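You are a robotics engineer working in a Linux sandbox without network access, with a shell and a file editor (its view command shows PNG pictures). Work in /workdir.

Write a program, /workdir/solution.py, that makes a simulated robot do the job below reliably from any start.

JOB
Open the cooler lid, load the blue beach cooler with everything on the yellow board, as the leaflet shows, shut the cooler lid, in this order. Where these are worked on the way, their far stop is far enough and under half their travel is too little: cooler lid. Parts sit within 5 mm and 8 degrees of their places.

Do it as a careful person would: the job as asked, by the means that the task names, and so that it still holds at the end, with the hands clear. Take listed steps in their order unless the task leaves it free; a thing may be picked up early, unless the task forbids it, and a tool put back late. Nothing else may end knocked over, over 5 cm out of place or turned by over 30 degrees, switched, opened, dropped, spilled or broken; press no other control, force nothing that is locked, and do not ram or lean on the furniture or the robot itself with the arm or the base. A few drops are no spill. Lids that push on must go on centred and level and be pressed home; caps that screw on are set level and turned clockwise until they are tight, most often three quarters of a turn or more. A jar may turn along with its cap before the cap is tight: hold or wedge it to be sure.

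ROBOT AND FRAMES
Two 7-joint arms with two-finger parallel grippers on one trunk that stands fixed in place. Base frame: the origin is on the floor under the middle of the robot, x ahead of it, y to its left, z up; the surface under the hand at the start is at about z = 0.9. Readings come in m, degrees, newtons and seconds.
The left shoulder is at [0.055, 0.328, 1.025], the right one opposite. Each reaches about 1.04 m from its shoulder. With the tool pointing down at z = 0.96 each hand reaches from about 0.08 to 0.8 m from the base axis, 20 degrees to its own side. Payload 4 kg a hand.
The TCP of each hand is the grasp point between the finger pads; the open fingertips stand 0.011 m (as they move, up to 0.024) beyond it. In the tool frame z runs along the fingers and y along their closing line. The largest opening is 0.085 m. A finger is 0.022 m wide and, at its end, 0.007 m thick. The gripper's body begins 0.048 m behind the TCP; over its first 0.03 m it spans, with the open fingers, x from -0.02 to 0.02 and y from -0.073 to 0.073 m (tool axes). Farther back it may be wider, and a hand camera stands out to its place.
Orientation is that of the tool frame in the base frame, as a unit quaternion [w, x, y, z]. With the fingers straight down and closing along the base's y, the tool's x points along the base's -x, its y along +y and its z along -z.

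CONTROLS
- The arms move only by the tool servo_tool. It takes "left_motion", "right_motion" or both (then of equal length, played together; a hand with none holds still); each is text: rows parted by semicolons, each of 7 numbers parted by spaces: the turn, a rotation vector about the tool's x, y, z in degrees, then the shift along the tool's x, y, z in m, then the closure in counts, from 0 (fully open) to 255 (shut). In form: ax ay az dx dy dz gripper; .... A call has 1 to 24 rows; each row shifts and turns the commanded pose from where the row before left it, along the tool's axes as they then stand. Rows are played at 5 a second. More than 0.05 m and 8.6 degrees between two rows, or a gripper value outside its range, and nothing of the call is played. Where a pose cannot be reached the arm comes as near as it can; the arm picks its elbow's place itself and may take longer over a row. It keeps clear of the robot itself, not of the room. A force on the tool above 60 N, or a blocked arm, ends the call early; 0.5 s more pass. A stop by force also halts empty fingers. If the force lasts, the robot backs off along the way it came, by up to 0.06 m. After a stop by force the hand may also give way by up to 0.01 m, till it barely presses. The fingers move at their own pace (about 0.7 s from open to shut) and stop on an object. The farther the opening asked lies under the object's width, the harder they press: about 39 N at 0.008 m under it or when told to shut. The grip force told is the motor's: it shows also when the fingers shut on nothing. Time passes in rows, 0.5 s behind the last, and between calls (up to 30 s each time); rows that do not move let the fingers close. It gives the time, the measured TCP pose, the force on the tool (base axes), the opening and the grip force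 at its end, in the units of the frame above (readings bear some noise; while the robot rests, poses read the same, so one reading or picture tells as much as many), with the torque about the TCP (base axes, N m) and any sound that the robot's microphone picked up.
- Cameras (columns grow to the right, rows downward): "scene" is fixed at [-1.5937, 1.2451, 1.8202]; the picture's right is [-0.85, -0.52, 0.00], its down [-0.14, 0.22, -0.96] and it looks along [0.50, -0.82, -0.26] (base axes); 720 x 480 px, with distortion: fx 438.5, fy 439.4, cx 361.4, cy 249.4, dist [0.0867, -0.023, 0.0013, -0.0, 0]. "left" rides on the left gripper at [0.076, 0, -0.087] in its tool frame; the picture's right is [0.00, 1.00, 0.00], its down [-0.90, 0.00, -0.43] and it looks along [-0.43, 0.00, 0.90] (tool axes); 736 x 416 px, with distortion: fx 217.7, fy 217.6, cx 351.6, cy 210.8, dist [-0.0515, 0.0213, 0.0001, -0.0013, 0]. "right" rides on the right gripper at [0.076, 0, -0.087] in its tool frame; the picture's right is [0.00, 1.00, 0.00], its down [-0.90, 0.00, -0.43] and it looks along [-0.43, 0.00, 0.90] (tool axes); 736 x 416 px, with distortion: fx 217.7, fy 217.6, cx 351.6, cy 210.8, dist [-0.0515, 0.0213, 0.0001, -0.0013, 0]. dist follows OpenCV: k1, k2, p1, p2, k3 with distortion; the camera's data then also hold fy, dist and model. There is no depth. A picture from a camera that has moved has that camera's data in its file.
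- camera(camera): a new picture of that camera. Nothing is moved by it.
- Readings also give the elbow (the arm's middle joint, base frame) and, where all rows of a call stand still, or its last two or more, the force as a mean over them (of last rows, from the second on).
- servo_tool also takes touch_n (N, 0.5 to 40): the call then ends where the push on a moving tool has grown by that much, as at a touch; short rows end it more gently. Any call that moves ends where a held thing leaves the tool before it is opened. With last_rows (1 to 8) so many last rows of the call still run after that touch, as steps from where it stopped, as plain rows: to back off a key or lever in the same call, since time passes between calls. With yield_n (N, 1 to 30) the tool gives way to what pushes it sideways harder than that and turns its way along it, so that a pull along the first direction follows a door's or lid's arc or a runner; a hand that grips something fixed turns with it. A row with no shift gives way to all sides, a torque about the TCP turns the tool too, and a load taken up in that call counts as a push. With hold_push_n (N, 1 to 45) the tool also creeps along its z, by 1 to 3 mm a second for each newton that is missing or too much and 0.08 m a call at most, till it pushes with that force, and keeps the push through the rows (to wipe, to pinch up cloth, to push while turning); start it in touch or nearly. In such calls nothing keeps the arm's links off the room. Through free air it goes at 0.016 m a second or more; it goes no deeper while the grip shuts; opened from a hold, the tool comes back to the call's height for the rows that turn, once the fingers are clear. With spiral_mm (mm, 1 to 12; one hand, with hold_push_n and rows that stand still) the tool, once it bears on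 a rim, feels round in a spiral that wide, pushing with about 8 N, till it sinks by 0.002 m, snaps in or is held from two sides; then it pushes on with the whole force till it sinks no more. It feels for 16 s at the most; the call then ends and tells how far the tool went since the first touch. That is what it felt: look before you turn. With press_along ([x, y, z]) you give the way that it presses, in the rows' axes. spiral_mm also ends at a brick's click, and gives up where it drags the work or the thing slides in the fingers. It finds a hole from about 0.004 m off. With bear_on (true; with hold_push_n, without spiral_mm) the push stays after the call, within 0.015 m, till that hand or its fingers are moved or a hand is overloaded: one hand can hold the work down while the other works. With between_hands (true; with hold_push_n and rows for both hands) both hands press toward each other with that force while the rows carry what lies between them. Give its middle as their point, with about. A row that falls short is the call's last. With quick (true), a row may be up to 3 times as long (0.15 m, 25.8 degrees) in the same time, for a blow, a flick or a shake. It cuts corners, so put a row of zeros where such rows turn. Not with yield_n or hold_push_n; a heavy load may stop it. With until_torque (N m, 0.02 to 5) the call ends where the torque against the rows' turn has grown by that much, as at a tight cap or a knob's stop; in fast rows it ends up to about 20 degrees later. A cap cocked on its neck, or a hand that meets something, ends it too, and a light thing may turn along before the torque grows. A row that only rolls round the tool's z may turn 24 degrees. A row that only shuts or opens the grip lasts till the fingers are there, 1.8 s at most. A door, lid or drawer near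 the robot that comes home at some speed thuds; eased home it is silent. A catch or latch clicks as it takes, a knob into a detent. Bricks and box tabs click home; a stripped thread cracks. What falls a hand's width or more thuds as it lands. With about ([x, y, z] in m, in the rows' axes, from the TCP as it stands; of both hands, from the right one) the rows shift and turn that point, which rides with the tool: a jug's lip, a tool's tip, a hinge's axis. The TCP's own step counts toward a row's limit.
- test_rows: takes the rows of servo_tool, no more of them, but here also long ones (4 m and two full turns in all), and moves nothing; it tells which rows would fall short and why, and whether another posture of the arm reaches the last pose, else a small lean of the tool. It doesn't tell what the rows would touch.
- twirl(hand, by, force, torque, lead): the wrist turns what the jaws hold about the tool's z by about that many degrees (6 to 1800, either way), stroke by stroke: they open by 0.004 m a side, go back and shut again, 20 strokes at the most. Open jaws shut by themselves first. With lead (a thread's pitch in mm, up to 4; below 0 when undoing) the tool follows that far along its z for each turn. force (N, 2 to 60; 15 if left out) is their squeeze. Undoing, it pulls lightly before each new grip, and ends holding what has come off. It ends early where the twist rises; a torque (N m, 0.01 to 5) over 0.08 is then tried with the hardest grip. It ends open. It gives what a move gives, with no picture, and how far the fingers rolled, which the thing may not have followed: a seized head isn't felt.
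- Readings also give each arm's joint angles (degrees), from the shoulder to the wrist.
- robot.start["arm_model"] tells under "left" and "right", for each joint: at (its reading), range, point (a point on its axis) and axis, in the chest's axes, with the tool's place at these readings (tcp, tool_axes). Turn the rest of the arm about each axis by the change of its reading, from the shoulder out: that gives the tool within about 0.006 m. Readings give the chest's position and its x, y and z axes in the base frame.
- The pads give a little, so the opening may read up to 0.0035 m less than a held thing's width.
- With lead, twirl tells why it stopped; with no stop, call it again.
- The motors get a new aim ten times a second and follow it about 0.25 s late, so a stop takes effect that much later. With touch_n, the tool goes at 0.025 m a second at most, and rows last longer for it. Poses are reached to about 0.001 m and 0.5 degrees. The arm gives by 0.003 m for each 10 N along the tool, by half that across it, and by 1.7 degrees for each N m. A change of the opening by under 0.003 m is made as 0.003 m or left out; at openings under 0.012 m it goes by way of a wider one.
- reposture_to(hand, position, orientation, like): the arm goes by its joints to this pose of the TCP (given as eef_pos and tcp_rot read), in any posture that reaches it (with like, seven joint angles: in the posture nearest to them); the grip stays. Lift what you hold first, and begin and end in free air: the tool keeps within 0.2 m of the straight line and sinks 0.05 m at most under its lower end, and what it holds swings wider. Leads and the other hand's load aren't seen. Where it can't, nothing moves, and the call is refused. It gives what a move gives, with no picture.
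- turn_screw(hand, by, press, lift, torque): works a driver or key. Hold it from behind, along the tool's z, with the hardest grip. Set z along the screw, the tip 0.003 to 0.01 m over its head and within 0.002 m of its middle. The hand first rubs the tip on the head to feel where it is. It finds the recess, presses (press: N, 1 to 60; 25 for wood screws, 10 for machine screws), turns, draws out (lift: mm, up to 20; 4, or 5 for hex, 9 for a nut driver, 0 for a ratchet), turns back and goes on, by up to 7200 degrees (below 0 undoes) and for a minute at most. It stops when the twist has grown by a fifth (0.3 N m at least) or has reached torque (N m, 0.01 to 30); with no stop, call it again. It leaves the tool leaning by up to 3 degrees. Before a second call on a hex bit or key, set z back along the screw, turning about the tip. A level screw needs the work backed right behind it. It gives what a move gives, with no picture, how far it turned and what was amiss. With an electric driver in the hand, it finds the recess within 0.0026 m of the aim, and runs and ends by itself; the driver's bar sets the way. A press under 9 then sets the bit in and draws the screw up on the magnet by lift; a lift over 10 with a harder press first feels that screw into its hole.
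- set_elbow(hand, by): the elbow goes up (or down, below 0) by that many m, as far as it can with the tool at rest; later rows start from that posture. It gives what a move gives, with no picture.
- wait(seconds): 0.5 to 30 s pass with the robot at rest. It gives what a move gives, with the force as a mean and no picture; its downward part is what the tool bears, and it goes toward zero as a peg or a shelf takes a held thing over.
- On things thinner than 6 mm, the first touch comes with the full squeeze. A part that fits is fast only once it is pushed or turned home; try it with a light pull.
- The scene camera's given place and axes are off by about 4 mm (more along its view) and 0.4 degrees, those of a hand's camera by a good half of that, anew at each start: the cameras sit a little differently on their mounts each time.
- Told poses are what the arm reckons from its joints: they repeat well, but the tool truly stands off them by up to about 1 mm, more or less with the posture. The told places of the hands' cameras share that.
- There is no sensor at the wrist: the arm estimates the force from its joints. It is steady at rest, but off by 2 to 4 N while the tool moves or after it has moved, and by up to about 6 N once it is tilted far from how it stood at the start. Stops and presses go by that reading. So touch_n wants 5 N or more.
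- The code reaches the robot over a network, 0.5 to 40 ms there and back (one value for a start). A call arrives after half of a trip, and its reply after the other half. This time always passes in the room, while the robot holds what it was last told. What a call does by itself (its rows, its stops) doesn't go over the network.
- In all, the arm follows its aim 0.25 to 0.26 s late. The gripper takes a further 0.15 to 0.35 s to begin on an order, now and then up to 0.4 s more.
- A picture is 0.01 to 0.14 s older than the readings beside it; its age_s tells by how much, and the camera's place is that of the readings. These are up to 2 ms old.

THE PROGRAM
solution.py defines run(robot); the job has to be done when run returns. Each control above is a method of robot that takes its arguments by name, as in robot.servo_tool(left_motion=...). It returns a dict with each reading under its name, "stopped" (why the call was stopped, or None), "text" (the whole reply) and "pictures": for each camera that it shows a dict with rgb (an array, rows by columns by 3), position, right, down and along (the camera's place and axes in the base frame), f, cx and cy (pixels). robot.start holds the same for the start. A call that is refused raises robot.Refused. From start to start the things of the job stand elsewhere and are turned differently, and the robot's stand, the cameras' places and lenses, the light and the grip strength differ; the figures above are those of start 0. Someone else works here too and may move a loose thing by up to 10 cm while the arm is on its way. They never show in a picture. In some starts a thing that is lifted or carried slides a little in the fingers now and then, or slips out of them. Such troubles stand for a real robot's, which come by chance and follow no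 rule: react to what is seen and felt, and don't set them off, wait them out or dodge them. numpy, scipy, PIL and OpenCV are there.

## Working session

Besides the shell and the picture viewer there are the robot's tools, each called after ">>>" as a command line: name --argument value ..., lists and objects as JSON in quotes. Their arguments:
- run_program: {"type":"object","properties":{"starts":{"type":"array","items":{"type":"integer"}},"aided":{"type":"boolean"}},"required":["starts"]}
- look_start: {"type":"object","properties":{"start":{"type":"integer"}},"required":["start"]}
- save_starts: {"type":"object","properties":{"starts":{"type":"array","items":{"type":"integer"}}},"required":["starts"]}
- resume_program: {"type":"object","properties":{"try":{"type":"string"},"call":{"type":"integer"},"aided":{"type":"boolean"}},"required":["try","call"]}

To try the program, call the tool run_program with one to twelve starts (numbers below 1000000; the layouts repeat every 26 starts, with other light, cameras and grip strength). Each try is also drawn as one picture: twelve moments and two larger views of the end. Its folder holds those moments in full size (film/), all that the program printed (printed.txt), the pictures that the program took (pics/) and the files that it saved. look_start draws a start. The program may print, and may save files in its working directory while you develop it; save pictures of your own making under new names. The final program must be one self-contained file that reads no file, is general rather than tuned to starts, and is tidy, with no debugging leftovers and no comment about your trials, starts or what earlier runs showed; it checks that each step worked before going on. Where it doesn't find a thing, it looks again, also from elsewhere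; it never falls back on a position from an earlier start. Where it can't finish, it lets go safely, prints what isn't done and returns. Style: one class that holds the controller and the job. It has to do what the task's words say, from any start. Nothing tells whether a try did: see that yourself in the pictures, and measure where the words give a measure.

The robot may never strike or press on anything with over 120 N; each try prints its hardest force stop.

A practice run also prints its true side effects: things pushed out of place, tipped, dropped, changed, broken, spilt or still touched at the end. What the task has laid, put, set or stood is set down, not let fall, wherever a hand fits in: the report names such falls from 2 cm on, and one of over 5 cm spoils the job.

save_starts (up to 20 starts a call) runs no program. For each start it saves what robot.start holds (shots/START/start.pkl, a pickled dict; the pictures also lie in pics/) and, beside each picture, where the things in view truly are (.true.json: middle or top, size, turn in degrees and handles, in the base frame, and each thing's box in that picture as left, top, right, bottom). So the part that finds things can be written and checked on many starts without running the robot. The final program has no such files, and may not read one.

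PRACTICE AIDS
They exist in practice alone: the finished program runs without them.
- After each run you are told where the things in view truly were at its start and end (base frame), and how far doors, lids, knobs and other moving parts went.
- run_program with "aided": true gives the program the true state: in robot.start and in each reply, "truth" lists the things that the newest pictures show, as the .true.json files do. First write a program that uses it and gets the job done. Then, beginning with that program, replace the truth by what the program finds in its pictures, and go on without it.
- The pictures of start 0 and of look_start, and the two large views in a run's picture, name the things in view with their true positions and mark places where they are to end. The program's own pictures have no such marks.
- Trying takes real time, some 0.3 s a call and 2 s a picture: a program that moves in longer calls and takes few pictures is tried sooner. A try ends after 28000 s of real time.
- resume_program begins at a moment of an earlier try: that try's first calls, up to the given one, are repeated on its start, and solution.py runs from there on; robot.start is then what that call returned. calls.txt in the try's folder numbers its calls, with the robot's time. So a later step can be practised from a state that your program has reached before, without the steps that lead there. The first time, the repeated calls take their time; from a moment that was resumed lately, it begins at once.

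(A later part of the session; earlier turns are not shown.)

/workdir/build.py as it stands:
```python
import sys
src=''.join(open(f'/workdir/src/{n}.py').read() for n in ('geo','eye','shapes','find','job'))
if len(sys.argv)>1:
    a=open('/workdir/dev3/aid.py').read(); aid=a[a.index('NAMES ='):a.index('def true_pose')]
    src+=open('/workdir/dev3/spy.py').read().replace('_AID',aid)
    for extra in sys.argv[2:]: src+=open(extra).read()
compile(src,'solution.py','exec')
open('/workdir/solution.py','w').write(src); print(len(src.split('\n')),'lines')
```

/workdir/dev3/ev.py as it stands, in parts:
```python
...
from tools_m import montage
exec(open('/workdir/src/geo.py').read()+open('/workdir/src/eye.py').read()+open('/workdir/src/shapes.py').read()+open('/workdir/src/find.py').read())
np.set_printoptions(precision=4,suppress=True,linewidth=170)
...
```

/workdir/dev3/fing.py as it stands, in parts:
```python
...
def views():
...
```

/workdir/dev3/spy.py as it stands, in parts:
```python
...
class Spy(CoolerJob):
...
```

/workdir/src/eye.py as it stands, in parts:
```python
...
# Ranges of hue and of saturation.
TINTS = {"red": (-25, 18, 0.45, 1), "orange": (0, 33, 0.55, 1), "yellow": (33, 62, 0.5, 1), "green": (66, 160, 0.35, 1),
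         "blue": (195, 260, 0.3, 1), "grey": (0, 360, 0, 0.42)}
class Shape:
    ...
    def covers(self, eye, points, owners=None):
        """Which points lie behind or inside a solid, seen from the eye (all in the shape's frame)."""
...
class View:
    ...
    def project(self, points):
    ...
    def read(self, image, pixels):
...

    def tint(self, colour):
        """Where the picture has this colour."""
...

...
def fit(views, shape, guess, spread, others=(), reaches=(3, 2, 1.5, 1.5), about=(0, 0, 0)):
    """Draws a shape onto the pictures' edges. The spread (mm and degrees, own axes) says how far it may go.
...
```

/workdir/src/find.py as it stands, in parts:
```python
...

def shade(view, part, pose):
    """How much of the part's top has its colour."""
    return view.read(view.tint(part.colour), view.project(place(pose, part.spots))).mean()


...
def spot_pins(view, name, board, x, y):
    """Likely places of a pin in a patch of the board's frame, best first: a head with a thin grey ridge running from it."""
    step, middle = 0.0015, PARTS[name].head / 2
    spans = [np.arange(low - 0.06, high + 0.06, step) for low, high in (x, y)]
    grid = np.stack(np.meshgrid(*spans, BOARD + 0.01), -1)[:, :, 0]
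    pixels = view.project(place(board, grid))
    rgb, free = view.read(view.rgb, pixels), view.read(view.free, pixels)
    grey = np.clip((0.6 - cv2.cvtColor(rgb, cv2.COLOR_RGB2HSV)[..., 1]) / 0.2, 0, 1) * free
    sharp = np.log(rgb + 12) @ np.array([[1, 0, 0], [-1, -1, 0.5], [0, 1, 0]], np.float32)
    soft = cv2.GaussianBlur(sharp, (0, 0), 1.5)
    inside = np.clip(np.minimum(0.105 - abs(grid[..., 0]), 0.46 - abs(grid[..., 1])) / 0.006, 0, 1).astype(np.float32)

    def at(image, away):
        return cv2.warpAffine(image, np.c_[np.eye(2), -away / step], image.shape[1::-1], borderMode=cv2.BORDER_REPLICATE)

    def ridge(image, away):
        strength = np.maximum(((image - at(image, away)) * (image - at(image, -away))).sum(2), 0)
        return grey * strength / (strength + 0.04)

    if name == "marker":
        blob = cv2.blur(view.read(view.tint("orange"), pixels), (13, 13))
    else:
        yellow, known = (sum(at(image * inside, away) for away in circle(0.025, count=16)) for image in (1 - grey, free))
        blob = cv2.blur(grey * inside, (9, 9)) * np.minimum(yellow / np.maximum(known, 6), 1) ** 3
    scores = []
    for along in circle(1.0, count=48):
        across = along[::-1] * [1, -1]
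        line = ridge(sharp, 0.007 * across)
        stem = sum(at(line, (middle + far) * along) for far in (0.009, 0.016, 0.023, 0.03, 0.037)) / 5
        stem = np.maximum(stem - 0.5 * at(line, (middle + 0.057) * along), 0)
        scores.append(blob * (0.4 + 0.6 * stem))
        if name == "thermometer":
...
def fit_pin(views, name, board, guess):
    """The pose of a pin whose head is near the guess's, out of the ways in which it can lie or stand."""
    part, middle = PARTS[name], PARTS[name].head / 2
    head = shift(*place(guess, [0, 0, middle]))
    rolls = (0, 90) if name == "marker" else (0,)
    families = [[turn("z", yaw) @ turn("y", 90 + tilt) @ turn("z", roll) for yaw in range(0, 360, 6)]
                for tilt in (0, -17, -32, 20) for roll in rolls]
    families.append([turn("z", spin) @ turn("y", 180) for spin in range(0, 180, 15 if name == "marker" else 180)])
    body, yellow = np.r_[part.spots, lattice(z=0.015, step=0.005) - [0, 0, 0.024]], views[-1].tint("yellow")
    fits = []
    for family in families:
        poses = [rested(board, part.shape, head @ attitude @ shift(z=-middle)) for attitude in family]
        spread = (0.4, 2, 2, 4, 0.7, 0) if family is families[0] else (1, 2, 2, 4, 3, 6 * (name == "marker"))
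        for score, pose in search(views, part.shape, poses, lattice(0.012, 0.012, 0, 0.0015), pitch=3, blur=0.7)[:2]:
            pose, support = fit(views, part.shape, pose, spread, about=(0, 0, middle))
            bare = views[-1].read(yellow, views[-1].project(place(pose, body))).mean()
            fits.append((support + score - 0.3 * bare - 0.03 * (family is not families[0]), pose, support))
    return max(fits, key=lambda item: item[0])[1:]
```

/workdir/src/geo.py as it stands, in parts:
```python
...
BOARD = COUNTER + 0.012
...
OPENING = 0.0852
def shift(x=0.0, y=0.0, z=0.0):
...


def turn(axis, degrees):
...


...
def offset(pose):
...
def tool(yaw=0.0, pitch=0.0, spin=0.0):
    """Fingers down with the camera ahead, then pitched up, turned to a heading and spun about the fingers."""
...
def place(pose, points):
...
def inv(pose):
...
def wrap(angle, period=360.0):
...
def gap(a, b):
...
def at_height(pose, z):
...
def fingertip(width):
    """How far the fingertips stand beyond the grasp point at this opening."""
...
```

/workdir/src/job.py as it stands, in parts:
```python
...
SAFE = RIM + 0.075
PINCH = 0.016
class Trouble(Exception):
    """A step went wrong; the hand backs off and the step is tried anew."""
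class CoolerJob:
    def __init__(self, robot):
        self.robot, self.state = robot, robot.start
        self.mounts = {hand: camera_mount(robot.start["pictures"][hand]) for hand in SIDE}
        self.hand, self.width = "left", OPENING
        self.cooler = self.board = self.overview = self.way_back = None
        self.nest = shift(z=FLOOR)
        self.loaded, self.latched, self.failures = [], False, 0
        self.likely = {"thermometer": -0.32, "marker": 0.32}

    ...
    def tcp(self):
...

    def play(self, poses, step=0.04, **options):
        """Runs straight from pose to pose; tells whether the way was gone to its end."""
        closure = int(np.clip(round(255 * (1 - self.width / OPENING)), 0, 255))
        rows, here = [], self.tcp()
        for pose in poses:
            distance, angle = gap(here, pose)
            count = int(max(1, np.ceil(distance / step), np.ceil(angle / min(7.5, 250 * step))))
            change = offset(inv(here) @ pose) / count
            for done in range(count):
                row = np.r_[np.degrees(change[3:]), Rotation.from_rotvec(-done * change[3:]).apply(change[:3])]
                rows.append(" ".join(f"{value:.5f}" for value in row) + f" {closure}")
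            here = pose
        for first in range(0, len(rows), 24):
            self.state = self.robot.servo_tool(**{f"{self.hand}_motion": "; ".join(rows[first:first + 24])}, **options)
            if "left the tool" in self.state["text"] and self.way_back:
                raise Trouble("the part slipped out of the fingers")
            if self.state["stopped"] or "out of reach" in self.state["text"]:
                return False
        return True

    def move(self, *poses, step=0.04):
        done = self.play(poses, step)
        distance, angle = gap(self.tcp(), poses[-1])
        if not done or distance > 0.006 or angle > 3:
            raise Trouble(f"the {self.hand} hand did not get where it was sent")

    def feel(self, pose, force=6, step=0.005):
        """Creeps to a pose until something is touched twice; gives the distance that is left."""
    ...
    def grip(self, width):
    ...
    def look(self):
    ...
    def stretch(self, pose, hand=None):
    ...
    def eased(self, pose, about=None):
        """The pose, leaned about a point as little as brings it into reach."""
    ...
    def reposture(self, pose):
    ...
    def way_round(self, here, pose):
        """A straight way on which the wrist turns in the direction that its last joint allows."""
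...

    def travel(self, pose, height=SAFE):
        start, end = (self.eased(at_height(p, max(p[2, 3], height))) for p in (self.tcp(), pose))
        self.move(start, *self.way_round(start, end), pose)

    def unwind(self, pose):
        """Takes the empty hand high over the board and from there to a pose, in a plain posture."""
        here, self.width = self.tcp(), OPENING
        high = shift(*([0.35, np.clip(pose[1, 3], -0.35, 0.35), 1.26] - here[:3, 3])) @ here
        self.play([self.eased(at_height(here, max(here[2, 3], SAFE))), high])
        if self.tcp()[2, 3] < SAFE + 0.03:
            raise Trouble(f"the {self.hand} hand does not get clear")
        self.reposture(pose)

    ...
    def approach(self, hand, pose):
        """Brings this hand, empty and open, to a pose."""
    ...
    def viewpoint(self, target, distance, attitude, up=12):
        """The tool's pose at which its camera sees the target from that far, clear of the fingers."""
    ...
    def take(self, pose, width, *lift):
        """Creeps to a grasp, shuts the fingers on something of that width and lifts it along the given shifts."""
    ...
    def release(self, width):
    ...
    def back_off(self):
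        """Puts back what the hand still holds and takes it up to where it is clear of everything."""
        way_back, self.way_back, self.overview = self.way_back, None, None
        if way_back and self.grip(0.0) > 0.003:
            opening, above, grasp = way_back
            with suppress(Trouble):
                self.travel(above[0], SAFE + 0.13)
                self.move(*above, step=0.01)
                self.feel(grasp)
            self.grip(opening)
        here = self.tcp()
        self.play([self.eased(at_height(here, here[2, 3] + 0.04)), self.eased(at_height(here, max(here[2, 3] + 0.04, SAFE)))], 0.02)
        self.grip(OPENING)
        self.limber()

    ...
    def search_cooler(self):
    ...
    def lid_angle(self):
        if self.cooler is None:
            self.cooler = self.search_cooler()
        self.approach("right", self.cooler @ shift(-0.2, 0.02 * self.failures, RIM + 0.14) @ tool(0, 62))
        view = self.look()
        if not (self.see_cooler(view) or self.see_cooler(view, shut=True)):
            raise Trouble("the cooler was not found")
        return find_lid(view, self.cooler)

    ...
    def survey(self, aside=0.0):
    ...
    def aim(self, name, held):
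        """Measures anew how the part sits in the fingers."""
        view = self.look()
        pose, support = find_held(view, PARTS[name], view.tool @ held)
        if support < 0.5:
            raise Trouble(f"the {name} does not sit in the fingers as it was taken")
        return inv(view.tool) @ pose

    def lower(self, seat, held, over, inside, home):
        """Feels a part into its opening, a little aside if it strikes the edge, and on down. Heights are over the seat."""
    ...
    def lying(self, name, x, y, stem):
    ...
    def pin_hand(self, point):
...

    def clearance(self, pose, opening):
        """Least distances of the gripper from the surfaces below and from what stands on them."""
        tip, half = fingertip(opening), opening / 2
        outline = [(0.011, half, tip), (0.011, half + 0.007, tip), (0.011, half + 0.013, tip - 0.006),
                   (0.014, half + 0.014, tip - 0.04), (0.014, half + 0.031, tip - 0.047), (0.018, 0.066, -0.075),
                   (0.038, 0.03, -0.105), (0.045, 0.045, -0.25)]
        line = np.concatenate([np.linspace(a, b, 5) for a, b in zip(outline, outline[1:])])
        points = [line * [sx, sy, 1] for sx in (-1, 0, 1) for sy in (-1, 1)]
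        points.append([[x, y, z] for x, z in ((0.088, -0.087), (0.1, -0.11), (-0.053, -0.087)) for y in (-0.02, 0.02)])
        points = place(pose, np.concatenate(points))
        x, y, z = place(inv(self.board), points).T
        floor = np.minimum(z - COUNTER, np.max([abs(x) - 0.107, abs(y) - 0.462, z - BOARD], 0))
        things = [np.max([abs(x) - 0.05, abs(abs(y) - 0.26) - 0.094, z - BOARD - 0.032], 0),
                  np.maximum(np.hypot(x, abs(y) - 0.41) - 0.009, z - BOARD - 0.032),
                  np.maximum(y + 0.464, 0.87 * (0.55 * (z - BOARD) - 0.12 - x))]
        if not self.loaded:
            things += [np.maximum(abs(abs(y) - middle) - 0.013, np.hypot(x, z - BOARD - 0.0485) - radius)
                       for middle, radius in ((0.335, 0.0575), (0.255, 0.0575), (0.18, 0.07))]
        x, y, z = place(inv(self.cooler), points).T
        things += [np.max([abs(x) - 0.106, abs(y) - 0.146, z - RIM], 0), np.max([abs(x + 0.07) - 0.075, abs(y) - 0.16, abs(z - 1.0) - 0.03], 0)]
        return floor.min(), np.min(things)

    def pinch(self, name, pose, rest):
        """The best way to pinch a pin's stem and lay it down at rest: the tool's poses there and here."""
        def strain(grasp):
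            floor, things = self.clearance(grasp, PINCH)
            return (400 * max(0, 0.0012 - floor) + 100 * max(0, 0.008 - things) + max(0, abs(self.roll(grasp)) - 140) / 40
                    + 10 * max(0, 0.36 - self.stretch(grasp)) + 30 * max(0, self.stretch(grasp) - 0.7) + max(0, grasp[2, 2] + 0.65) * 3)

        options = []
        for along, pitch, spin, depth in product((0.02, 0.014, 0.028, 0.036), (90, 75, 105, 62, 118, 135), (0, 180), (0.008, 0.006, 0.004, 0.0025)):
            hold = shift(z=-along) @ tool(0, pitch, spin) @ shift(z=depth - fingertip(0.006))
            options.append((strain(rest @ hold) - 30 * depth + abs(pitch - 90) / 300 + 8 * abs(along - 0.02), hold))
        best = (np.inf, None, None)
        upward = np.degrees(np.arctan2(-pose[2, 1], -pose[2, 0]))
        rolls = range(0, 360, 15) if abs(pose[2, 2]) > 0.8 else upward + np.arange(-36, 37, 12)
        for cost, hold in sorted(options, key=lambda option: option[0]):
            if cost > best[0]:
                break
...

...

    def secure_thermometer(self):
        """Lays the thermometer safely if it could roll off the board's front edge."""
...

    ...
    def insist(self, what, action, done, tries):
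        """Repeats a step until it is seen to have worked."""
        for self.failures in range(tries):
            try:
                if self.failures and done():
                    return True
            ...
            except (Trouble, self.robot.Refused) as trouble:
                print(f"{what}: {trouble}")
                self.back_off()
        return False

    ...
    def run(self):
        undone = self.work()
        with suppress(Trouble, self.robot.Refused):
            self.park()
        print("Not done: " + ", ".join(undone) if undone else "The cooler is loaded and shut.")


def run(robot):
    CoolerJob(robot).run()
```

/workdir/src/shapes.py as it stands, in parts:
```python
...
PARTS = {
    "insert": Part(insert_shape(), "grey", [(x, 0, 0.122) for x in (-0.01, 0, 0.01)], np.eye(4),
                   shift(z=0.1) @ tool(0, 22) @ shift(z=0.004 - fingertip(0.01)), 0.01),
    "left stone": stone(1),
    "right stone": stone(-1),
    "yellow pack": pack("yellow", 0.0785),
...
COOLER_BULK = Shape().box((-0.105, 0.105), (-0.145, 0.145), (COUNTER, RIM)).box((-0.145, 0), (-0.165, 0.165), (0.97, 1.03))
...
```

```bash
cd /workdir && cp -r src src_old/v5 && python3 - <<'E'
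import re
def sub(f,a,b,n=1):
    s=open(f).read(); assert s.count(a)>=1,(f,a); 
    if n==1: assert s.count(a)==1,(f,a,s.count(a))
    open(f,'w').write(s.replace(a,b))
E_='src/eye.py';F='src/find.py';J='src/job.py'
sub(E_,'''TINTS = {"red": (-25, 18, 0.45, 1), "orange": (0, 33, 0.55, 1), "yellow": (33, 62, 0.5, 1), "green": (66, 160, 0.35, 1),''',
 '''TINTS = {"red": (-25, 18, 0.45, 1), "orange": (12, 37, 0.35, 1), "yellow": (37, 62, 0.45, 1), "green": (66, 160, 0.35, 1),''')
sub(F,'''def shade(view, part, pose):
    """How much of the part's top has its colour."""
    return view.read(view.tint(part.colour), view.project(place(pose, part.spots))).mean()''',
'''def shade(view, part, pose, colour=None):
    """How much of the part's top has its colour, or the given one."""
    return view.read(view.tint(colour or part.colour), view.project(place(pose, part.spots))).mean()''')
sub(F,'''    rgb, free = view.read(view.rgb, pixels), view.read(view.free, pixels)
    grey = np.clip((0.6 - cv2.cvtColor(rgb, cv2.COLOR_RGB2HSV)[..., 1]) / 0.2, 0, 1) * free''',
'''    rgb, free, orange = (view.read(image, pixels) for image in (view.rgb, view.free, view.tint("orange")))
    grey = np.clip((0.6 - cv2.cvtColor(rgb, cv2.COLOR_RGB2HSV)[..., 1]) / 0.2, 0, 1) * free''')
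sub(F,'''blob = cv2.blur(view.read(view.tint("orange"), pixels), (13, 13))''','''blob = cv2.blur(orange, (13, 13))''')
sub(F,'''        blob = cv2.blur(grey * inside, (9, 9))''','''        blob = cv2.blur(grey * inside * (1 - orange), (9, 9))''')
sub(F,'''            bare = views[-1].read(yellow, views[-1].project(place(pose, body))).mean()
''','''            bare = views[-1].read(yellow, views[-1].project(place(pose, body))).mean()
            orange = shade(views[-1], part, pose, "orange")
            support *= min(1, 0.4 + 1.5 * (orange if name == "marker" else 0.8 - orange))
''')
open(F,'a').write('''

def find_pins(view, name, board, cooler, x, y, guesses=()):
    """What looks like the pin in a patch of the board's frame: merit, support and pose of each."""
    eye = place(inv(cooler), view.pose[:3, 3])
    spots = [(score, guess) for score, guess in spot_pins(view, name, board, x, y)
             if not COOLER_BULK.covers(eye, place(inv(cooler) @ guess, [[0, 0, 0]]))[0]]
    fits = [(score, *fit_pin([view], name, board, guess)) for score, guess in spots[:3] + [(0.45, guess) for guess in guesses]]
    return [(2 * score + support, support, pose) for score, pose, support in fits]
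''')
s=open(J).read()
a=s.index('    def play(self'); b=s.index('    def move(self')
s=s[:a]+'''    def rows(self, poses, step, angle):
        """The rows that lead straight from pose to pose, none longer than the step and the angle."""
        closure = int(np.clip(round(255 * (1 - self.width / OPENING)), 0, 255))
        rows = []
        for start, end in zip([self.tcp(), *poses], poses):
            count = int(max(1, *np.ceil(np.divide(gap(start, end), (step, angle)))))
            change = offset(inv(start) @ end) / count
            for done in range(count):
                row = np.r_[np.degrees(change[3:]), Rotation.from_rotvec(-done * change[3:]).apply(change[:3])]
                rows.append(" ".join(f"{value:.5f}" for value in row) + f" {closure}")
        return rows

    def reaches(self, poses):
        return "fall short" not in self.robot.test_rows(**{f"{self.hand}_motion": "; ".join(self.rows(poses, 1.0, 180))})["text"]

    def play(self, poses, step=0.04, **options):
        """Runs straight from pose to pose; tells whether the way was gone to its end."""
        rows = self.rows(poses, step, min(7.5, 250 * step))
        for first in range(0, len(rows), 24):
            self.state = self.robot.servo_tool(**{f"{self.hand}_motion": "; ".join(rows[first:first + 24])}, **options)
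            if "left the tool" in self.state["text"] and self.way_back:
                raise Trouble("the part slipped out of the fingers")
            if self.state["stopped"] or "out of reach" in self.state["text"]:
                return False
        return True

'''+s[b:]
s=s.replace('''        if self.tcp()[2, 3] < SAFE + 0.03:
            raise Trouble(f"the {self.hand} hand does not get clear")
''','''        if self.tcp()[2, 3] < SAFE + 0.03:
            self.reposture(at_height(self.tcp(), 1.26))
''')
s=s.replace('''            with suppress(Trouble):
                self.travel(above[0], SAFE + 0.13)
                self.move(*above, step=0.01)
''','''            with suppress(Trouble, self.robot.Refused):
                high = self.eased(at_height(above[0], SAFE + 0.13))
                if not self.play(self.route(high)):
                    self.reposture(high)
                self.move(above[0])
                self.move(*above, step=0.01)
''')
s=s.replace('''    def travel(self, pose, height=SAFE):
        start, end = (self.eased(at_height(p, max(p[2, 3], height))) for p in (self.tcp(), pose))
        self.move(start, *self.way_round(start, end), pose)
''','''    def route(self, pose):
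        """The way to a pose over all that stands on the counter."""
        start, end = (self.eased(at_height(p, max(p[2, 3], pose[2, 3], SAFE))) for p in (self.tcp(), pose))
        return [start, *self.way_round(start, end), pose]

    def travel(self, pose):
        self.move(*self.route(pose))
''')
s=s.replace('''        self.grip(OPENING)
        self.move(self.tcp() @ shift(z=-0.06), step=0.02)''','''        self.grip(OPENING)
        self.play([self.tcp() @ shift(z=-0.06)], step=0.02)''')
s=s.replace('''        return inv(view.tool) @ pose

    def lower''','''        tip = (place(pose, [0, 0, -0.044]) - place(view.tool @ held, [0, 0, -0.044]))[:2]
        return held if PARTS[name].head and np.linalg.norm(tip) < 0.005 else inv(view.tool) @ pose

    def lower''')
a=s.index('            view = self.look()\n            spots = spot_pins(view, name, self.board, xs'); b=s.index('    def clearance(')
s=s[:a]+'''            for found, _, pose in find_pins(self.look(), name, self.board, self.cooler, xs, np.clip([y - 0.26, y + 0.26], *ys)):
                doubt = 0.07 * self.tries_at(pose, 360)
                if found > 1.45 and found - doubt > merit:
                    best, merit = pose, found - doubt
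            if merit > 1.9:
                break
        return best

    def tries_at(self, pose, within):
        """How often this step has been tried at this place, with an attitude within so many degrees."""
        return sum(distance < 0.025 and angle < within for distance, angle in (gap(pose, tried) for tried in self.tried))

    def see_pin(self, name, near, earlier=None):
        """The pin's pose by a new picture, alone or together with an earlier one."""
        view = self.look()
        if earlier is None:
            x, y, _ = place(inv(self.board), near[:3, 3])
            found = find_pins(view, name, self.board, self.cooler, (x - 0.06, x + 0.06), (y - 0.06, y + 0.06), [near])
            _, support, pose = max(found, key=lambda item: item[0] + item[1])
        else:
            pose, support = fit_pin([earlier, view], name, self.board, near)
            support = min(support, fit([view], PARTS[name].shape, pose, (1, 1, 1, 1, 1, 1))[1])
        if support < 0.43:
            raise Trouble(f"the {name} is no longer where it was")
        return pose, view

'''+s[b:]
a=s.index('    def pinch(self'); b=s.index('    def secure_thermometer(')
s=s[:a]+'''    def pinches(self, name, pose, rest, like):
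        """Ways to pinch a pin's stem and lay it down at rest, best first: the tool's poses there and here."""
        def strain(grasp):
            floor, things = self.clearance(grasp, PINCH)
            return (400 * max(0, 0.0012 - floor) + 100 * max(0, 0.008 - things) + max(0, abs(self.roll(grasp)) - 140) / 40
                    + 10 * max(0, 0.36 - self.stretch(grasp)) + 30 * max(0, self.stretch(grasp) - 0.7) + max(0, grasp[2, 2] + 0.65) * 3)

        upward = np.degrees(np.arctan2(-pose[2, 1], -pose[2, 0]))
        rolls = range(0, 360, 15) if abs(pose[2, 2]) > 0.8 else upward + np.arange(-36, 37, 12)
        if name == "marker":
            rolls = [roll for roll in rolls if abs(wrap(roll, 180)) < 60]
        options = []
        for pitch, spin in product((90, 75, 105, 62, 118, 135), (0, 180)):
            holds = []
            for along, depth in product((0.02, 0.014, 0.028, 0.036), (0.008, 0.006, 0.004, 0.0025)):
                hold = shift(z=-along) @ tool(0, pitch, spin) @ shift(z=depth - fingertip(0.006))
                holds.append((strain(rest @ hold) - 30 * depth + abs(pitch - 90) / 300 + 8 * abs(along - 0.02), hold))
            for roll in rolls:
                rolled = pose @ turn("z", roll)
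                cost, hold = min(((cost + strain(rolled @ hold), hold) for cost, hold in holds), key=lambda item: item[0])
                grasp = rolled @ hold
                cost += (1 + grasp[2, 2]) / 3 + abs(wrap(roll, 180)) / 100 * (name == "marker")
                if cost < 2.5:
                    change = 0 if like is None else min(gap(like, grasp)[1] / 100, 0.4)
                    options.append((cost + change + 0.3 * self.tries_at(grasp, 20), grasp, rest @ hold))
        return [option[1:] for option in sorted(options, key=lambda option: option[0])]

    def plan_pinch(self, name, pose, rest, like=None):
        """The best pinch that the arm can carry through: the way to before it, the grasp, and the way on to the rest."""
        here, height = self.tcp(), BOARD + (0.09 if self.loaded else 0.17)
        for grasp, down in self.pinches(name, pose, rest, like)[:40]:
            way_in, high = [], at_height(here, max(here[2, 3], BOARD + 0.16))
            if like is None or gap(like, grasp)[0] > 0.03 or gap(like, grasp)[1] > 26:
                way_in = [high, *self.way_round(high, grasp @ shift(z=-0.16)), grasp @ shift(z=-0.085)]
            start = at_height(grasp @ shift(z=-0.08), height)
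            way_on = [start, *self.way_round(start, at_height(down, height)), shift(z=0.03) @ down, down]
            if self.reaches([*way_in, grasp @ shift(z=-0.05), grasp, *way_on, shift(z=0.12) @ down]):
                return way_in, grasp, way_on
        raise Trouble(f"the {name} lies where the {self.hand} hand cannot get at it")

    def lay_out(self, name, pose, rest):
        """Pinches a pin by its stem and lays it down again as given."""
        aside, hand = pose[1, 3] - self.board[1, 3], self.pin_hand(pose[:3, 3])
        if self.tries_at(pose, 360) % 4 > 1 and abs(pose[1, 3]) < 0.2:
            hand = "left" if hand == "right" else "right"
        self.tried.append(pose)
        self.approach(hand, self.viewpoint(pose[:3, 3], 0.28, turn("x", 20 if abs(aside) < 0.15 else -20) @ tool(0, 15)))
        pose, view = self.see_pin(name, pose)
        self.width, self.overview = PINCH, None
        way_in, grasp, way_on = self.plan_pinch(name, pose, rest)
        for _ in range(3):
            self.move(*way_in)
            pose, _ = self.see_pin(name, pose, view)
            way_in, grasp, way_on = self.plan_pinch(name, pose, rest, grasp)
            if not way_in:
                break
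        self.tried.append(grasp)
        self.move(*way_in, grasp @ shift(z=-0.05), grasp @ shift(z=-0.03))
        self.take(grasp, 0.006, shift(*(-0.04 * grasp[:3, 2])))
        self.move(*way_on[:-1])
        self.feel(way_on[-1], step=0.003)
        self.release(0.03)
        self.move(shift(z=0.04) @ way_on[-1], step=0.02)
        self.move(shift(z=0.12) @ way_on[-1])

'''+s[b:]
s=s.replace('''self.loaded, self.latched, self.failures = [], False, 0''','''self.loaded, self.tried, self.latched, self.failures = [], [], False, 0''')
s=s.replace('''        for self.failures in range(tries):
            try:
                if self.failures and done():''','''        self.tried = []
        for failures in range(tries):
            self.failures = failures
            try:
                if failures and done():''')
s=s.replace('''                print(f"{what}: {trouble}")
                self.back_off()''','''                print(f"{what}: {trouble}")
                with suppress(Trouble, self.robot.Refused):
                    self.back_off()''')
open(J,'w').write(s)
E
grep -n "def route" -B3 -A8 src/job.py; grep -n "def locate_pin" -A18 src/job.py
```

```text
116-    def swing(self, pose):
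117-        self.move(*self.way_round(self.tcp(), pose))
118-
119:    def route(self, pose):
120-        """The way to a pose over all that stands on the counter."""
121-        start, end = (self.eased(at_height(p, max(p[2, 3], pose[2, 3], SAFE))) for p in (self.tcp(), pose))
122-        return [start, *self.way_round(start, end), pose]
123-
124-    def travel(self, pose):
125-        self.move(*self.route(pose))
126-
127-    def unwind(self, pose):
426:    def locate_pin(self, name, xs=(-0.15, 0.22), ys=(-0.49, 0.58)):
427-        """Looks over a patch of the board and the counter round it, first where the pin is likeliest."""
428-        lookouts = [(y, lean) for y in (-0.32, 0.0, 0.32) if ys[0] < y < ys[1] for lean in (0, -22 if y else 22)]
429-        lookouts.sort(key=lambda item: (abs(item[0] - self.likely[name]), bool(item[1]) != self.failures % 2))
430-        best, merit = None, 0.0
431-        for y, lean in lookouts:
432-            target = place(self.board, [0, y, BOARD])
433-            self.approach(self.pin_hand(target), self.viewpoint(target, 0.37, turn("x", lean) @ tool(0, 15), up=16))
434-            for found, _, pose in find_pins(self.look(), name, self.board, self.cooler, xs, np.clip([y - 0.26, y + 0.26], *ys)):
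435-                doubt = 0.07 * self.tries_at(pose, 360)
436-                if found > 1.45 and found - doubt > merit:
437-                    best, merit = pose, found - doubt
438-            if merit > 1.9:
439-                break
440-        return best
441-
442-    def tries_at(self, pose, within):
443-        """How often this step has been tried at this place, with an attitude within so many degrees."""
444-        return sum(distance < 0.025 and angle < within for distance, angle in (gap(pose, tried) for tried in self.tried))
```

```bash
cd /workdir && python3 - <<'E'
J='src/job.py'; s=open(J).read()
s=s.replace('''    def route(self, pose):
        """The way to a pose over all that stands on the counter."""
        start, end = (self.eased(at_height(p, max(p[2, 3], pose[2, 3], SAFE))) for p in (self.tcp(), pose))''','''    def route(self, pose, height=SAFE):
        """The way to a pose over all that stands on the counter."""
        start, end = (self.eased(at_height(p, max(p[2, 3], height))) for p in (self.tcp(), pose))''')
s=s.replace("self.play(self.route(high))","self.play(self.route(high, high[2, 3]))")
s=s.replace("if self.tries_at(pose, 360) % 4 > 1 and abs(pose[1, 3]) < 0.2:","if self.failures % 2 and abs(pose[1, 3]) < 0.2:")
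s=s.replace('''        return "fall short" not in self.robot.test_rows(**{f"{self.hand}_motion": "; ".join(self.rows(poses, 1.0, 180))})["text"]''',
'''        with suppress(self.robot.Refused):
            return "fall short" not in self.robot.test_rows(**{f"{self.hand}_motion": "; ".join(self.rows(poses, 1, 180))})["text"]
        return False''')
open(J,'w').write(s)
E
cat > dev3/x2.py <<'E'

def run(robot):
    import time
    j = Spy(robot); rng = np.random.default_rng(int(robot.start["right_joint angles"][0] * 100) % 1000 + 5)
    j.cooler = j.search_cooler(); j.survey(); j.loaded = ["insert"]
    count = [0]; reach = j.reaches
    def counted(p):
        count[0] += 1; ok = reach(p); return ok
    j.reaches = counted
    S = sorted([(rng.uniform(-0.44, 0.44), rng.uniform(-0.1, 0.1), rng.uniform(0, 360), rng.choice(["marker", "thermometer"])) for _ in range(70)])
    bad, ranks = [], []
    for y, x, stem, name in S:
        if abs(x) < 0.065 and 0.15 < abs(y) < 0.37: continue
        pose, rest = j.lying(name, x, y, stem), j.lying(name, 0, 0.085, 98)
        aside, hand = pose[1, 3] - j.board[1, 3], j.pin_hand(pose[:3, 3])
        try:
            j.approach(hand, j.viewpoint(pose[:3, 3], 0.28, turn("x", 20 if abs(aside) < 0.15 else -20) @ tool(0, 15)))
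        except Trouble as e:
            bad.append(("view", round(x, 2), round(y, 2))); continue
        count[0] = 0; t = time.process_time()
        try: j.plan_pinch(name, pose, rest); ranks.append(count[0])
        except Trouble: bad.append((str(name[:3]), round(x, 3), round(y, 3), round(stem), count[0]))
    print("ranks", ranks, "cpu", round(time.process_time() - t, 1)); print("bad", bad)
E
python3 build.py spy dev3/x2.py
```

```text
1298 lines
```

>>> run_program --starts '[0,21,20,25]' --aided true

```text
start 0: the program ran to its end; ended at 129 s after 99 calls; force stops 0; side effects: none; picture: runs/025_start0/film.png
truly, at the start (base frame, m): cooler lid middle [0.603, -0.255, 1.078], turned to -0.0 degrees (shut 0.0, open 108.0); cooler insert middle [0.35, -0.246, 0.973], turned 170.0 degrees; warming stone middle [0.34, -0.01, 0.965], turned -90.0 degrees; warming stone middle [0.34, -0.37, 0.965], turned -90.0 degrees; yellow tortilla pack middle [0.34, -0.445, 0.965], turned -90.0 degrees; blue tortilla pack middle [0.34, 0.145, 0.965], turned -90.0 degrees; red tortilla pack middle [0.34, -0.525, 0.965], turned -90.0 degrees; green tortilla pack middle [0.34, 0.065, 0.965], turned -90.0 degrees; dial thermometer middle [0.258, -0.612, 0.928], turned -63.0 degrees; table marker middle [0.438, 0.163, 0.922], turned 99.0 degrees; cooler handle middle [0.507, -0.255, 1.0], turned to 112.0 degrees (shut 112.0, open 0.0); dial middle [0.54, 0.29, 0.948], turned to 0.0 degrees (shut 0.0, open 355.0); yellow parts board middle [0.34, -0.19, 0.922], turned -90.0 degrees; kitchen timer middle [0.54, 0.29, 0.917], turned -100.0 degrees; beach cooler middle [0.605, -0.255, 0.982], turned -90.0 degrees; middle drawer middle [0.369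, -0.368, 0.754], slid to 0.0 (shut 0.0, open 0.38)
truly, at the end (base frame, m): cooler lid middle [0.603, -0.255, 1.078], turned to -0.0 degrees (shut 0.0, open 108.0); cooler insert middle [0.35, -0.246, 0.973], turned 170.0 degrees; warming stone middle [0.34, -0.01, 0.965], turned -90.0 degrees; warming stone middle [0.34, -0.37, 0.965], turned -90.0 degrees; yellow tortilla pack middle [0.34, -0.445, 0.965], turned -90.0 degrees; blue tortilla pack middle [0.34, 0.145, 0.965], turned -90.0 degrees; red tortilla pack middle [0.34, -0.525, 0.965], turned -90.0 degrees; green tortilla pack middle [0.34, 0.065, 0.965], turned -90.0 degrees; dial thermometer middle [0.258, -0.612, 0.928], turned -63.0 degrees; table marker middle [0.438, 0.163, 0.922], turned 99.0 degrees; dial middle [0.54, 0.29, 0.948], turned to 0.0 degrees (shut 0.0, open 355.0); kitchen timer middle [0.54, 0.29, 0.917], turned -100.0 degrees; tortilla middle [0.565, 0.05, 0.906], its own corners [[0.618, 0.005, 0.906], [0.61, 0.103, 0.906], [0.511, 0.095, 0.906], [0.52, -0.004, 0.906]], 100% lying open; white plate middle [0.565, 0.05, 0.91], turned -90.0 degrees; left drawer middle [0.369, 0.105, 0.754], slid to 0.0 (shut 0.0, open 0.38); kitchen scale tare button middle [0.718, 0.219, 0.919], slid to -0.0 (shut 0.0, open 0.002)
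truly, parts that move: cooler lid turns from 0 (shut) to 108 (open) degrees: -0 at the start, -0 to -0 on the way, -0 at the end; cooler handle turns from 112 (shut) to 0 (open) degrees: 112 at the start, 112 to 112 on the way, 112 at the end; dial turns from 0 (shut) to 355 (open) degrees: 0 at the start, 0 to 0 on the way, 0 at the end; middle drawer slides from 0 (shut) to 380 (open) mm: 0 at the start, 0 to 0 on the way, 0 at the end; press lever turns from 0 (shut) to 183 (open) degrees: 183 at the start, 183 to 183 on the way, 183 at the end; left drawer slides from 0 (shut) to 380 (open) mm: 0 at the start, 0 to 0 on the way, 0 at the end; kitchen scale tare button slides from 0 (shut) to 2 (open) mm: -0 at the start, -0 to -0 on the way, -0 at the end
ranks [1, 1, 1, 1, 1, 1, 1, 1, 1, 1, 1, 1, 1, 1, 1, 1, 1, 1, 1, 1, 1, 1, 1, 1, 1, 1, 1, 1, 1, 1, 1, 1, 1, 1, 1, 1, 1, 1, 1, 1, 1, 1, 1, 1] cpu 0.3
bad [('mar', -0.012, -0.44, 313, 0)]

start 21: the program ran to its end; ended at 122 s after 97 calls; force stops 0; side effects: none; picture: runs/025_start21/film.png
truly, at the start (base frame, m): cooler lid middle [0.653, -0.205, 1.078], turned to -0.0 degrees (shut 0.0, open 108.0); cooler insert middle [0.412, -0.137, 0.967], turned -179.0 degrees; warming stone middle [0.382, 0.07, 0.965], turned -88.0 degrees; warming stone middle [0.394, -0.29, 0.965], turned -88.0 degrees; yellow tortilla pack middle [0.396, -0.365, 0.965], turned -88.0 degrees; blue tortilla pack middle [0.378, 0.225, 0.965], turned -88.0 degrees; red tortilla pack middle [0.398, -0.445, 0.965], turned -88.0 degrees; green tortilla pack middle [0.38, 0.145, 0.965], turned -88.0 degrees; dial thermometer middle [0.324, -0.521, 0.928], turned 141.0 degrees; table marker middle [0.476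, -0.006, 0.918], turned 158.0 degrees; cooler handle middle [0.557, -0.205, 1.0], turned to 112.0 degrees (shut 112.0, open 0.0); dial middle [0.59, 0.34, 0.948], turned to 0.0 degrees (shut 0.0, open 355.0); kitchen timer middle [0.59, 0.34, 0.917], turned -100.0 degrees; yellow parts board middle [0.388, -0.11, 0.922], turned -88.0 degrees; beach cooler middle [0.655, -0.205, 0.982], turned -90.0 degrees; middle drawer middle [0.419, -0.318, 0.754], slid to 0.0 (shut 0.0, open 0.38)
truly, at the end (base frame, m): cooler lid middle [0.653, -0.205, 1.078], turned to -0.0 degrees (shut 0.0, open 108.0); cooler insert middle [0.412, -0.137, 0.967], turned -179.0 degrees; warming stone middle [0.382, 0.07, 0.965], turned -88.0 degrees; warming stone middle [0.394, -0.29, 0.965], turned -88.0 degrees; yellow tortilla pack middle [0.396, -0.365, 0.965], turned -88.0 degrees; blue tortilla pack middle [0.378, 0.225, 0.965], turned -88.0 degrees; red tortilla pack middle [0.398, -0.445, 0.965], turned -88.0 degrees; green tortilla pack middle [0.38, 0.145, 0.965], turned -88.0 degrees; dial thermometer middle [0.324, -0.521, 0.928], turned 141.0 degrees; table marker middle [0.476, -0.006, 0.918], turned 158.0 degrees; dial middle [0.59, 0.34, 0.948], turned to 0.0 degrees (shut 0.0, open 355.0); kitchen timer middle [0.59, 0.34, 0.917], turned -100.0 degrees; tortilla middle [0.615, 0.1, 0.906], its own corners [[0.668, 0.055, 0.906], [0.66, 0.153, 0.906], [0.561, 0.145, 0.906], [0.57, 0.046, 0.906]], 100% lying open; white plate middle [0.615, 0.1, 0.91], turned -90.0 degrees; left drawer middle [0.419, 0.155, 0.754], slid to 0.0 (shut 0.0, open 0.38); kitchen scale tare button middle [0.768, 0.269, 0.919], slid to -0.0 (shut 0.0, open 0.002)
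truly, parts that move: cooler lid turns from 0 (shut) to 108 (open) degrees: -0 at the start, -0 to -0 on the way, -0 at the end; cooler handle turns from 112 (shut) to 0 (open) degrees: 112 at the start, 112 to 112 on the way, 112 at the end; dial turns from 0 (shut) to 355 (open) degrees: 0 at the start, 0 to 0 on the way, 0 at the end; middle drawer slides from 0 (shut) to 380 (open) mm: 0 at the start, 0 to 0 on the way, 0 at the end; press lever turns from 0 (shut) to 183 (open) degrees: 183 at the start, 183 to 183 on the way, 183 at the end; left drawer slides from 0 (shut) to 380 (open) mm: 0 at the start, 0 to 0 on the way, 0 at the end; kitchen scale tare button slides from 0 (shut) to 2 (open) mm: -0 at the start, -0 to -0 on the way, -0 at the end
ranks [1, 1, 1, 1, 1, 1, 1, 1, 1, 1, 2, 1, 1, 1, 1, 1, 1, 1, 1, 1, 1, 1, 1, 1, 1, 1, 1, 1, 1, 1, 1, 1, 1, 1, 1, 1, 1, 1, 1, 1, 1, 1, 1] cpu 0.3
bad []

start 20: the program ran to its end; ended at 144 s after 110 calls; force stops 0; side effects: none; picture: runs/025_start20/film.png
truly, at the start (base frame, m): cooler lid middle [0.703, -0.255, 1.078], turned to -0.0 degrees (shut 0.0, open 108.0); cooler insert middle [0.428, -0.187, 0.973], turned -90.0 degrees; warming stone middle [0.429, -0.007, 0.965], turned -90.0 degrees; warming stone middle [0.427, -0.367, 0.965], turned -90.0 degrees; yellow tortilla pack middle [0.426, -0.442, 0.965], turned -90.0 degrees; blue tortilla pack middle [0.431, 0.148, 0.965], turned -90.0 degrees; red tortilla pack middle [0.425, -0.522, 0.965], turned -90.0 degrees; green tortilla pack middle [0.43, 0.068, 0.965], turned -90.0 degrees; dial thermometer middle [0.463, -0.622, 0.928], turned 95.0 degrees; table marker middle [0.515, 0.136, 0.918], turned -139.0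 degrees; yellow parts board middle [0.428, -0.187, 0.922], turned -90.0 degrees; cooler handle middle [0.607, -0.255, 1.0], turned to 112.0 degrees (shut 112.0, open 0.0); dial middle [0.64, 0.29, 0.948], turned to 0.0 degrees (shut 0.0, open 355.0); kitchen timer middle [0.64, 0.29, 0.917], turned -100.0 degrees; beach cooler middle [0.705, -0.255, 0.982], turned -90.0 degrees; middle drawer middle [0.469, -0.368, 0.754], slid to 0.0 (shut 0.0, open 0.38)
truly, at the end (base frame, m): cooler lid middle [0.703, -0.255, 1.078], turned to -0.0 degrees (shut 0.0, open 108.0); cooler insert middle [0.428, -0.187, 0.973], turned -90.0 degrees; warming stone middle [0.429, -0.007, 0.965], turned -90.0 degrees; warming stone middle [0.427, -0.367, 0.965], turned -90.0 degrees; yellow tortilla pack middle [0.426, -0.442, 0.965], turned -90.0 degrees; blue tortilla pack middle [0.431, 0.148, 0.965], turned -90.0 degrees; red tortilla pack middle [0.425, -0.522, 0.965], turned -90.0 degrees; green tortilla pack middle [0.43, 0.068, 0.965], turned -90.0 degrees; dial thermometer middle [0.463, -0.622, 0.928], turned 95.0 degrees; table marker middle [0.515, 0.136, 0.918], turned -139.0 degrees; dial middle [0.64, 0.29, 0.948], turned to 0.0 degrees (shut 0.0, open 355.0); kitchen timer middle [0.64, 0.29, 0.917], turned -100.0 degrees; left drawer middle [0.469, 0.105, 0.754], slid to 0.0 (shut 0.0, open 0.38)
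truly, parts that move: cooler lid turns from 0 (shut) to 108 (open) degrees: -0 at the start, -0 to -0 on the way, -0 at the end; cooler handle turns from 112 (shut) to 0 (open) degrees: 112 at the start, 112 to 112 on the way, 112 at the end; dial turns from 0 (shut) to 355 (open) degrees: 0 at the start, 0 to 0 on the way, 0 at the end; middle drawer slides from 0 (shut) to 380 (open) mm: 0 at the start, 0 to 0 on the way, 0 at the end; press lever turns from 0 (shut) to 183 (open) degrees: 183 at the start, 183 to 183 on the way, 183 at the end; left drawer slides from 0 (shut) to 380 (open) mm: 0 at the start, 0 to 0 on the way, 0 at the end; kitchen scale tare button slides from 0 (shut) to 2 (open) mm: -0 at the start, -0 to -0 on the way, -0 at the end
ranks [1, 1, 1, 1, 1, 1, 1, 1, 1, 1, 1, 1, 1, 1, 1, 1, 1, 1, 1, 1, 1, 1, 1, 1, 1, 1, 1, 1, 1, 1, 1, 1, 1, 1, 1, 1, 1, 1, 1, 3, 1, 1, 1, 1, 1, 1, 1, 1] cpu 0.3
bad []

start 25: the program ran to its end; ended at 143 s after 113 calls; force stops 0; side effects: none; picture: runs/025_start25/film.png
truly, at the start (base frame, m): cooler lid middle [0.603, -0.055, 1.078], turned to -0.0 degrees (shut 0.0, open 108.0); cooler insert middle [0.337, 0.02, 0.973], turned -89.0 degrees; warming stone middle [0.335, 0.2, 0.965], turned -89.0 degrees; warming stone middle [0.34, -0.16, 0.965], turned -89.0 degrees; yellow tortilla pack middle [0.341, -0.235, 0.965], turned -89.0 degrees; blue tortilla pack middle [0.333, 0.355, 0.965], turned -89.0 degrees; red tortilla pack middle [0.342, -0.315, 0.965], turned -89.0 degrees; green tortilla pack middle [0.334, 0.275, 0.965], turned -89.0 degrees; dial thermometer middle [0.414, -0.378, 0.928], turned 146.0 degrees; table marker middle [0.235, 0.233, 0.923], turned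 141.0 degrees; dial middle [0.54, 0.49, 0.948], turned to 0.0 degrees (shut 0.0, open 355.0); tortilla middle [0.565, 0.25, 0.906], its own corners [[0.618, 0.205, 0.906], [0.61, 0.303, 0.906], [0.511, 0.295, 0.906], [0.52, 0.196, 0.906]], 100% lying open; white plate middle [0.565, 0.25, 0.91], turned -90.0 degrees; kitchen timer middle [0.54, 0.49, 0.917], turned -100.0 degrees; cooler handle middle [0.507, -0.055, 1.0], turned to 112.0 degrees (shut 112.0, open 0.0); press lever middle [0.659, -0.309, 0.939], turned to 183.0 degrees (shut 0.0, open 183.0)
truly, at the end (base frame, m): cooler lid middle [0.603, -0.055, 1.078], turned to -0.0 degrees (shut 0.0, open 108.0); cooler insert middle [0.337, 0.02, 0.973], turned -89.0 degrees; warming stone middle [0.335, 0.2, 0.965], turned -89.0 degrees; warming stone middle [0.34, -0.16, 0.965], turned -89.0 degrees; yellow tortilla pack middle [0.341, -0.235, 0.965], turned -89.0 degrees; blue tortilla pack middle [0.333, 0.355, 0.965], turned -89.0 degrees; red tortilla pack middle [0.342, -0.315, 0.965], turned -89.0 degrees; green tortilla pack middle [0.334, 0.275, 0.965], turned -89.0 degrees; dial thermometer middle [0.414, -0.378, 0.928], turned 146.0 degrees; table marker middle [0.235, 0.233, 0.923], turned 141.0 degrees; cooler leaflet middle [0.325, -0.69, 1.033], turned -90.0 degrees; dial middle [0.54, 0.49, 0.948], turned to 0.0 degrees (shut 0.0, open 355.0); kitchen timer middle [0.54, 0.49, 0.917], turned -100.0 degrees; left drawer middle [0.369, 0.305, 0.754], slid to 0.0 (shut 0.0, open 0.38)
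truly, parts that move: cooler lid turns from 0 (shut) to 108 (open) degrees: -0 at the start, -0 to -0 on the way, -0 at the end; dial turns from 0 (shut) to 355 (open) degrees: 0 at the start, 0 to 0 on the way, 0 at the end; cooler handle turns from 112 (shut) to 0 (open) degrees: 112 at the start, 112 to 112 on the way, 112 at the end; press lever turns from 0 (shut) to 183 (open) degrees: 183 at the start, 183 to 183 on the way, 183 at the end; middle drawer slides from 0 (shut) to 380 (open) mm: 0 at the start, 0 to 0 on the way, 0 at the end; left drawer slides from 0 (shut) to 380 (open) mm: 0 at the start, 0 to 0 on the way, 0 at the end
ranks [2, 1, 1, 1, 1, 1, 1, 1, 2, 1, 1, 1, 1, 1, 1, 1, 1, 1, 1, 1, 1, 1, 1, 1, 1, 1, 1, 1, 1, 1, 3, 1, 1, 1, 1, 1, 1, 1, 1, 1, 1, 1, 1, 1, 1, 1, 1] cpu 0.3
bad [('mar', -0.068, 0.285, 306, 0)]
```

```bash
cd /workdir && sed -i 's/                if cost < 2.5:/                if cost < 2.5 + self.failures \/ 2:/' src/job.py && python3 build.py spy
```

```text
1275 lines
```

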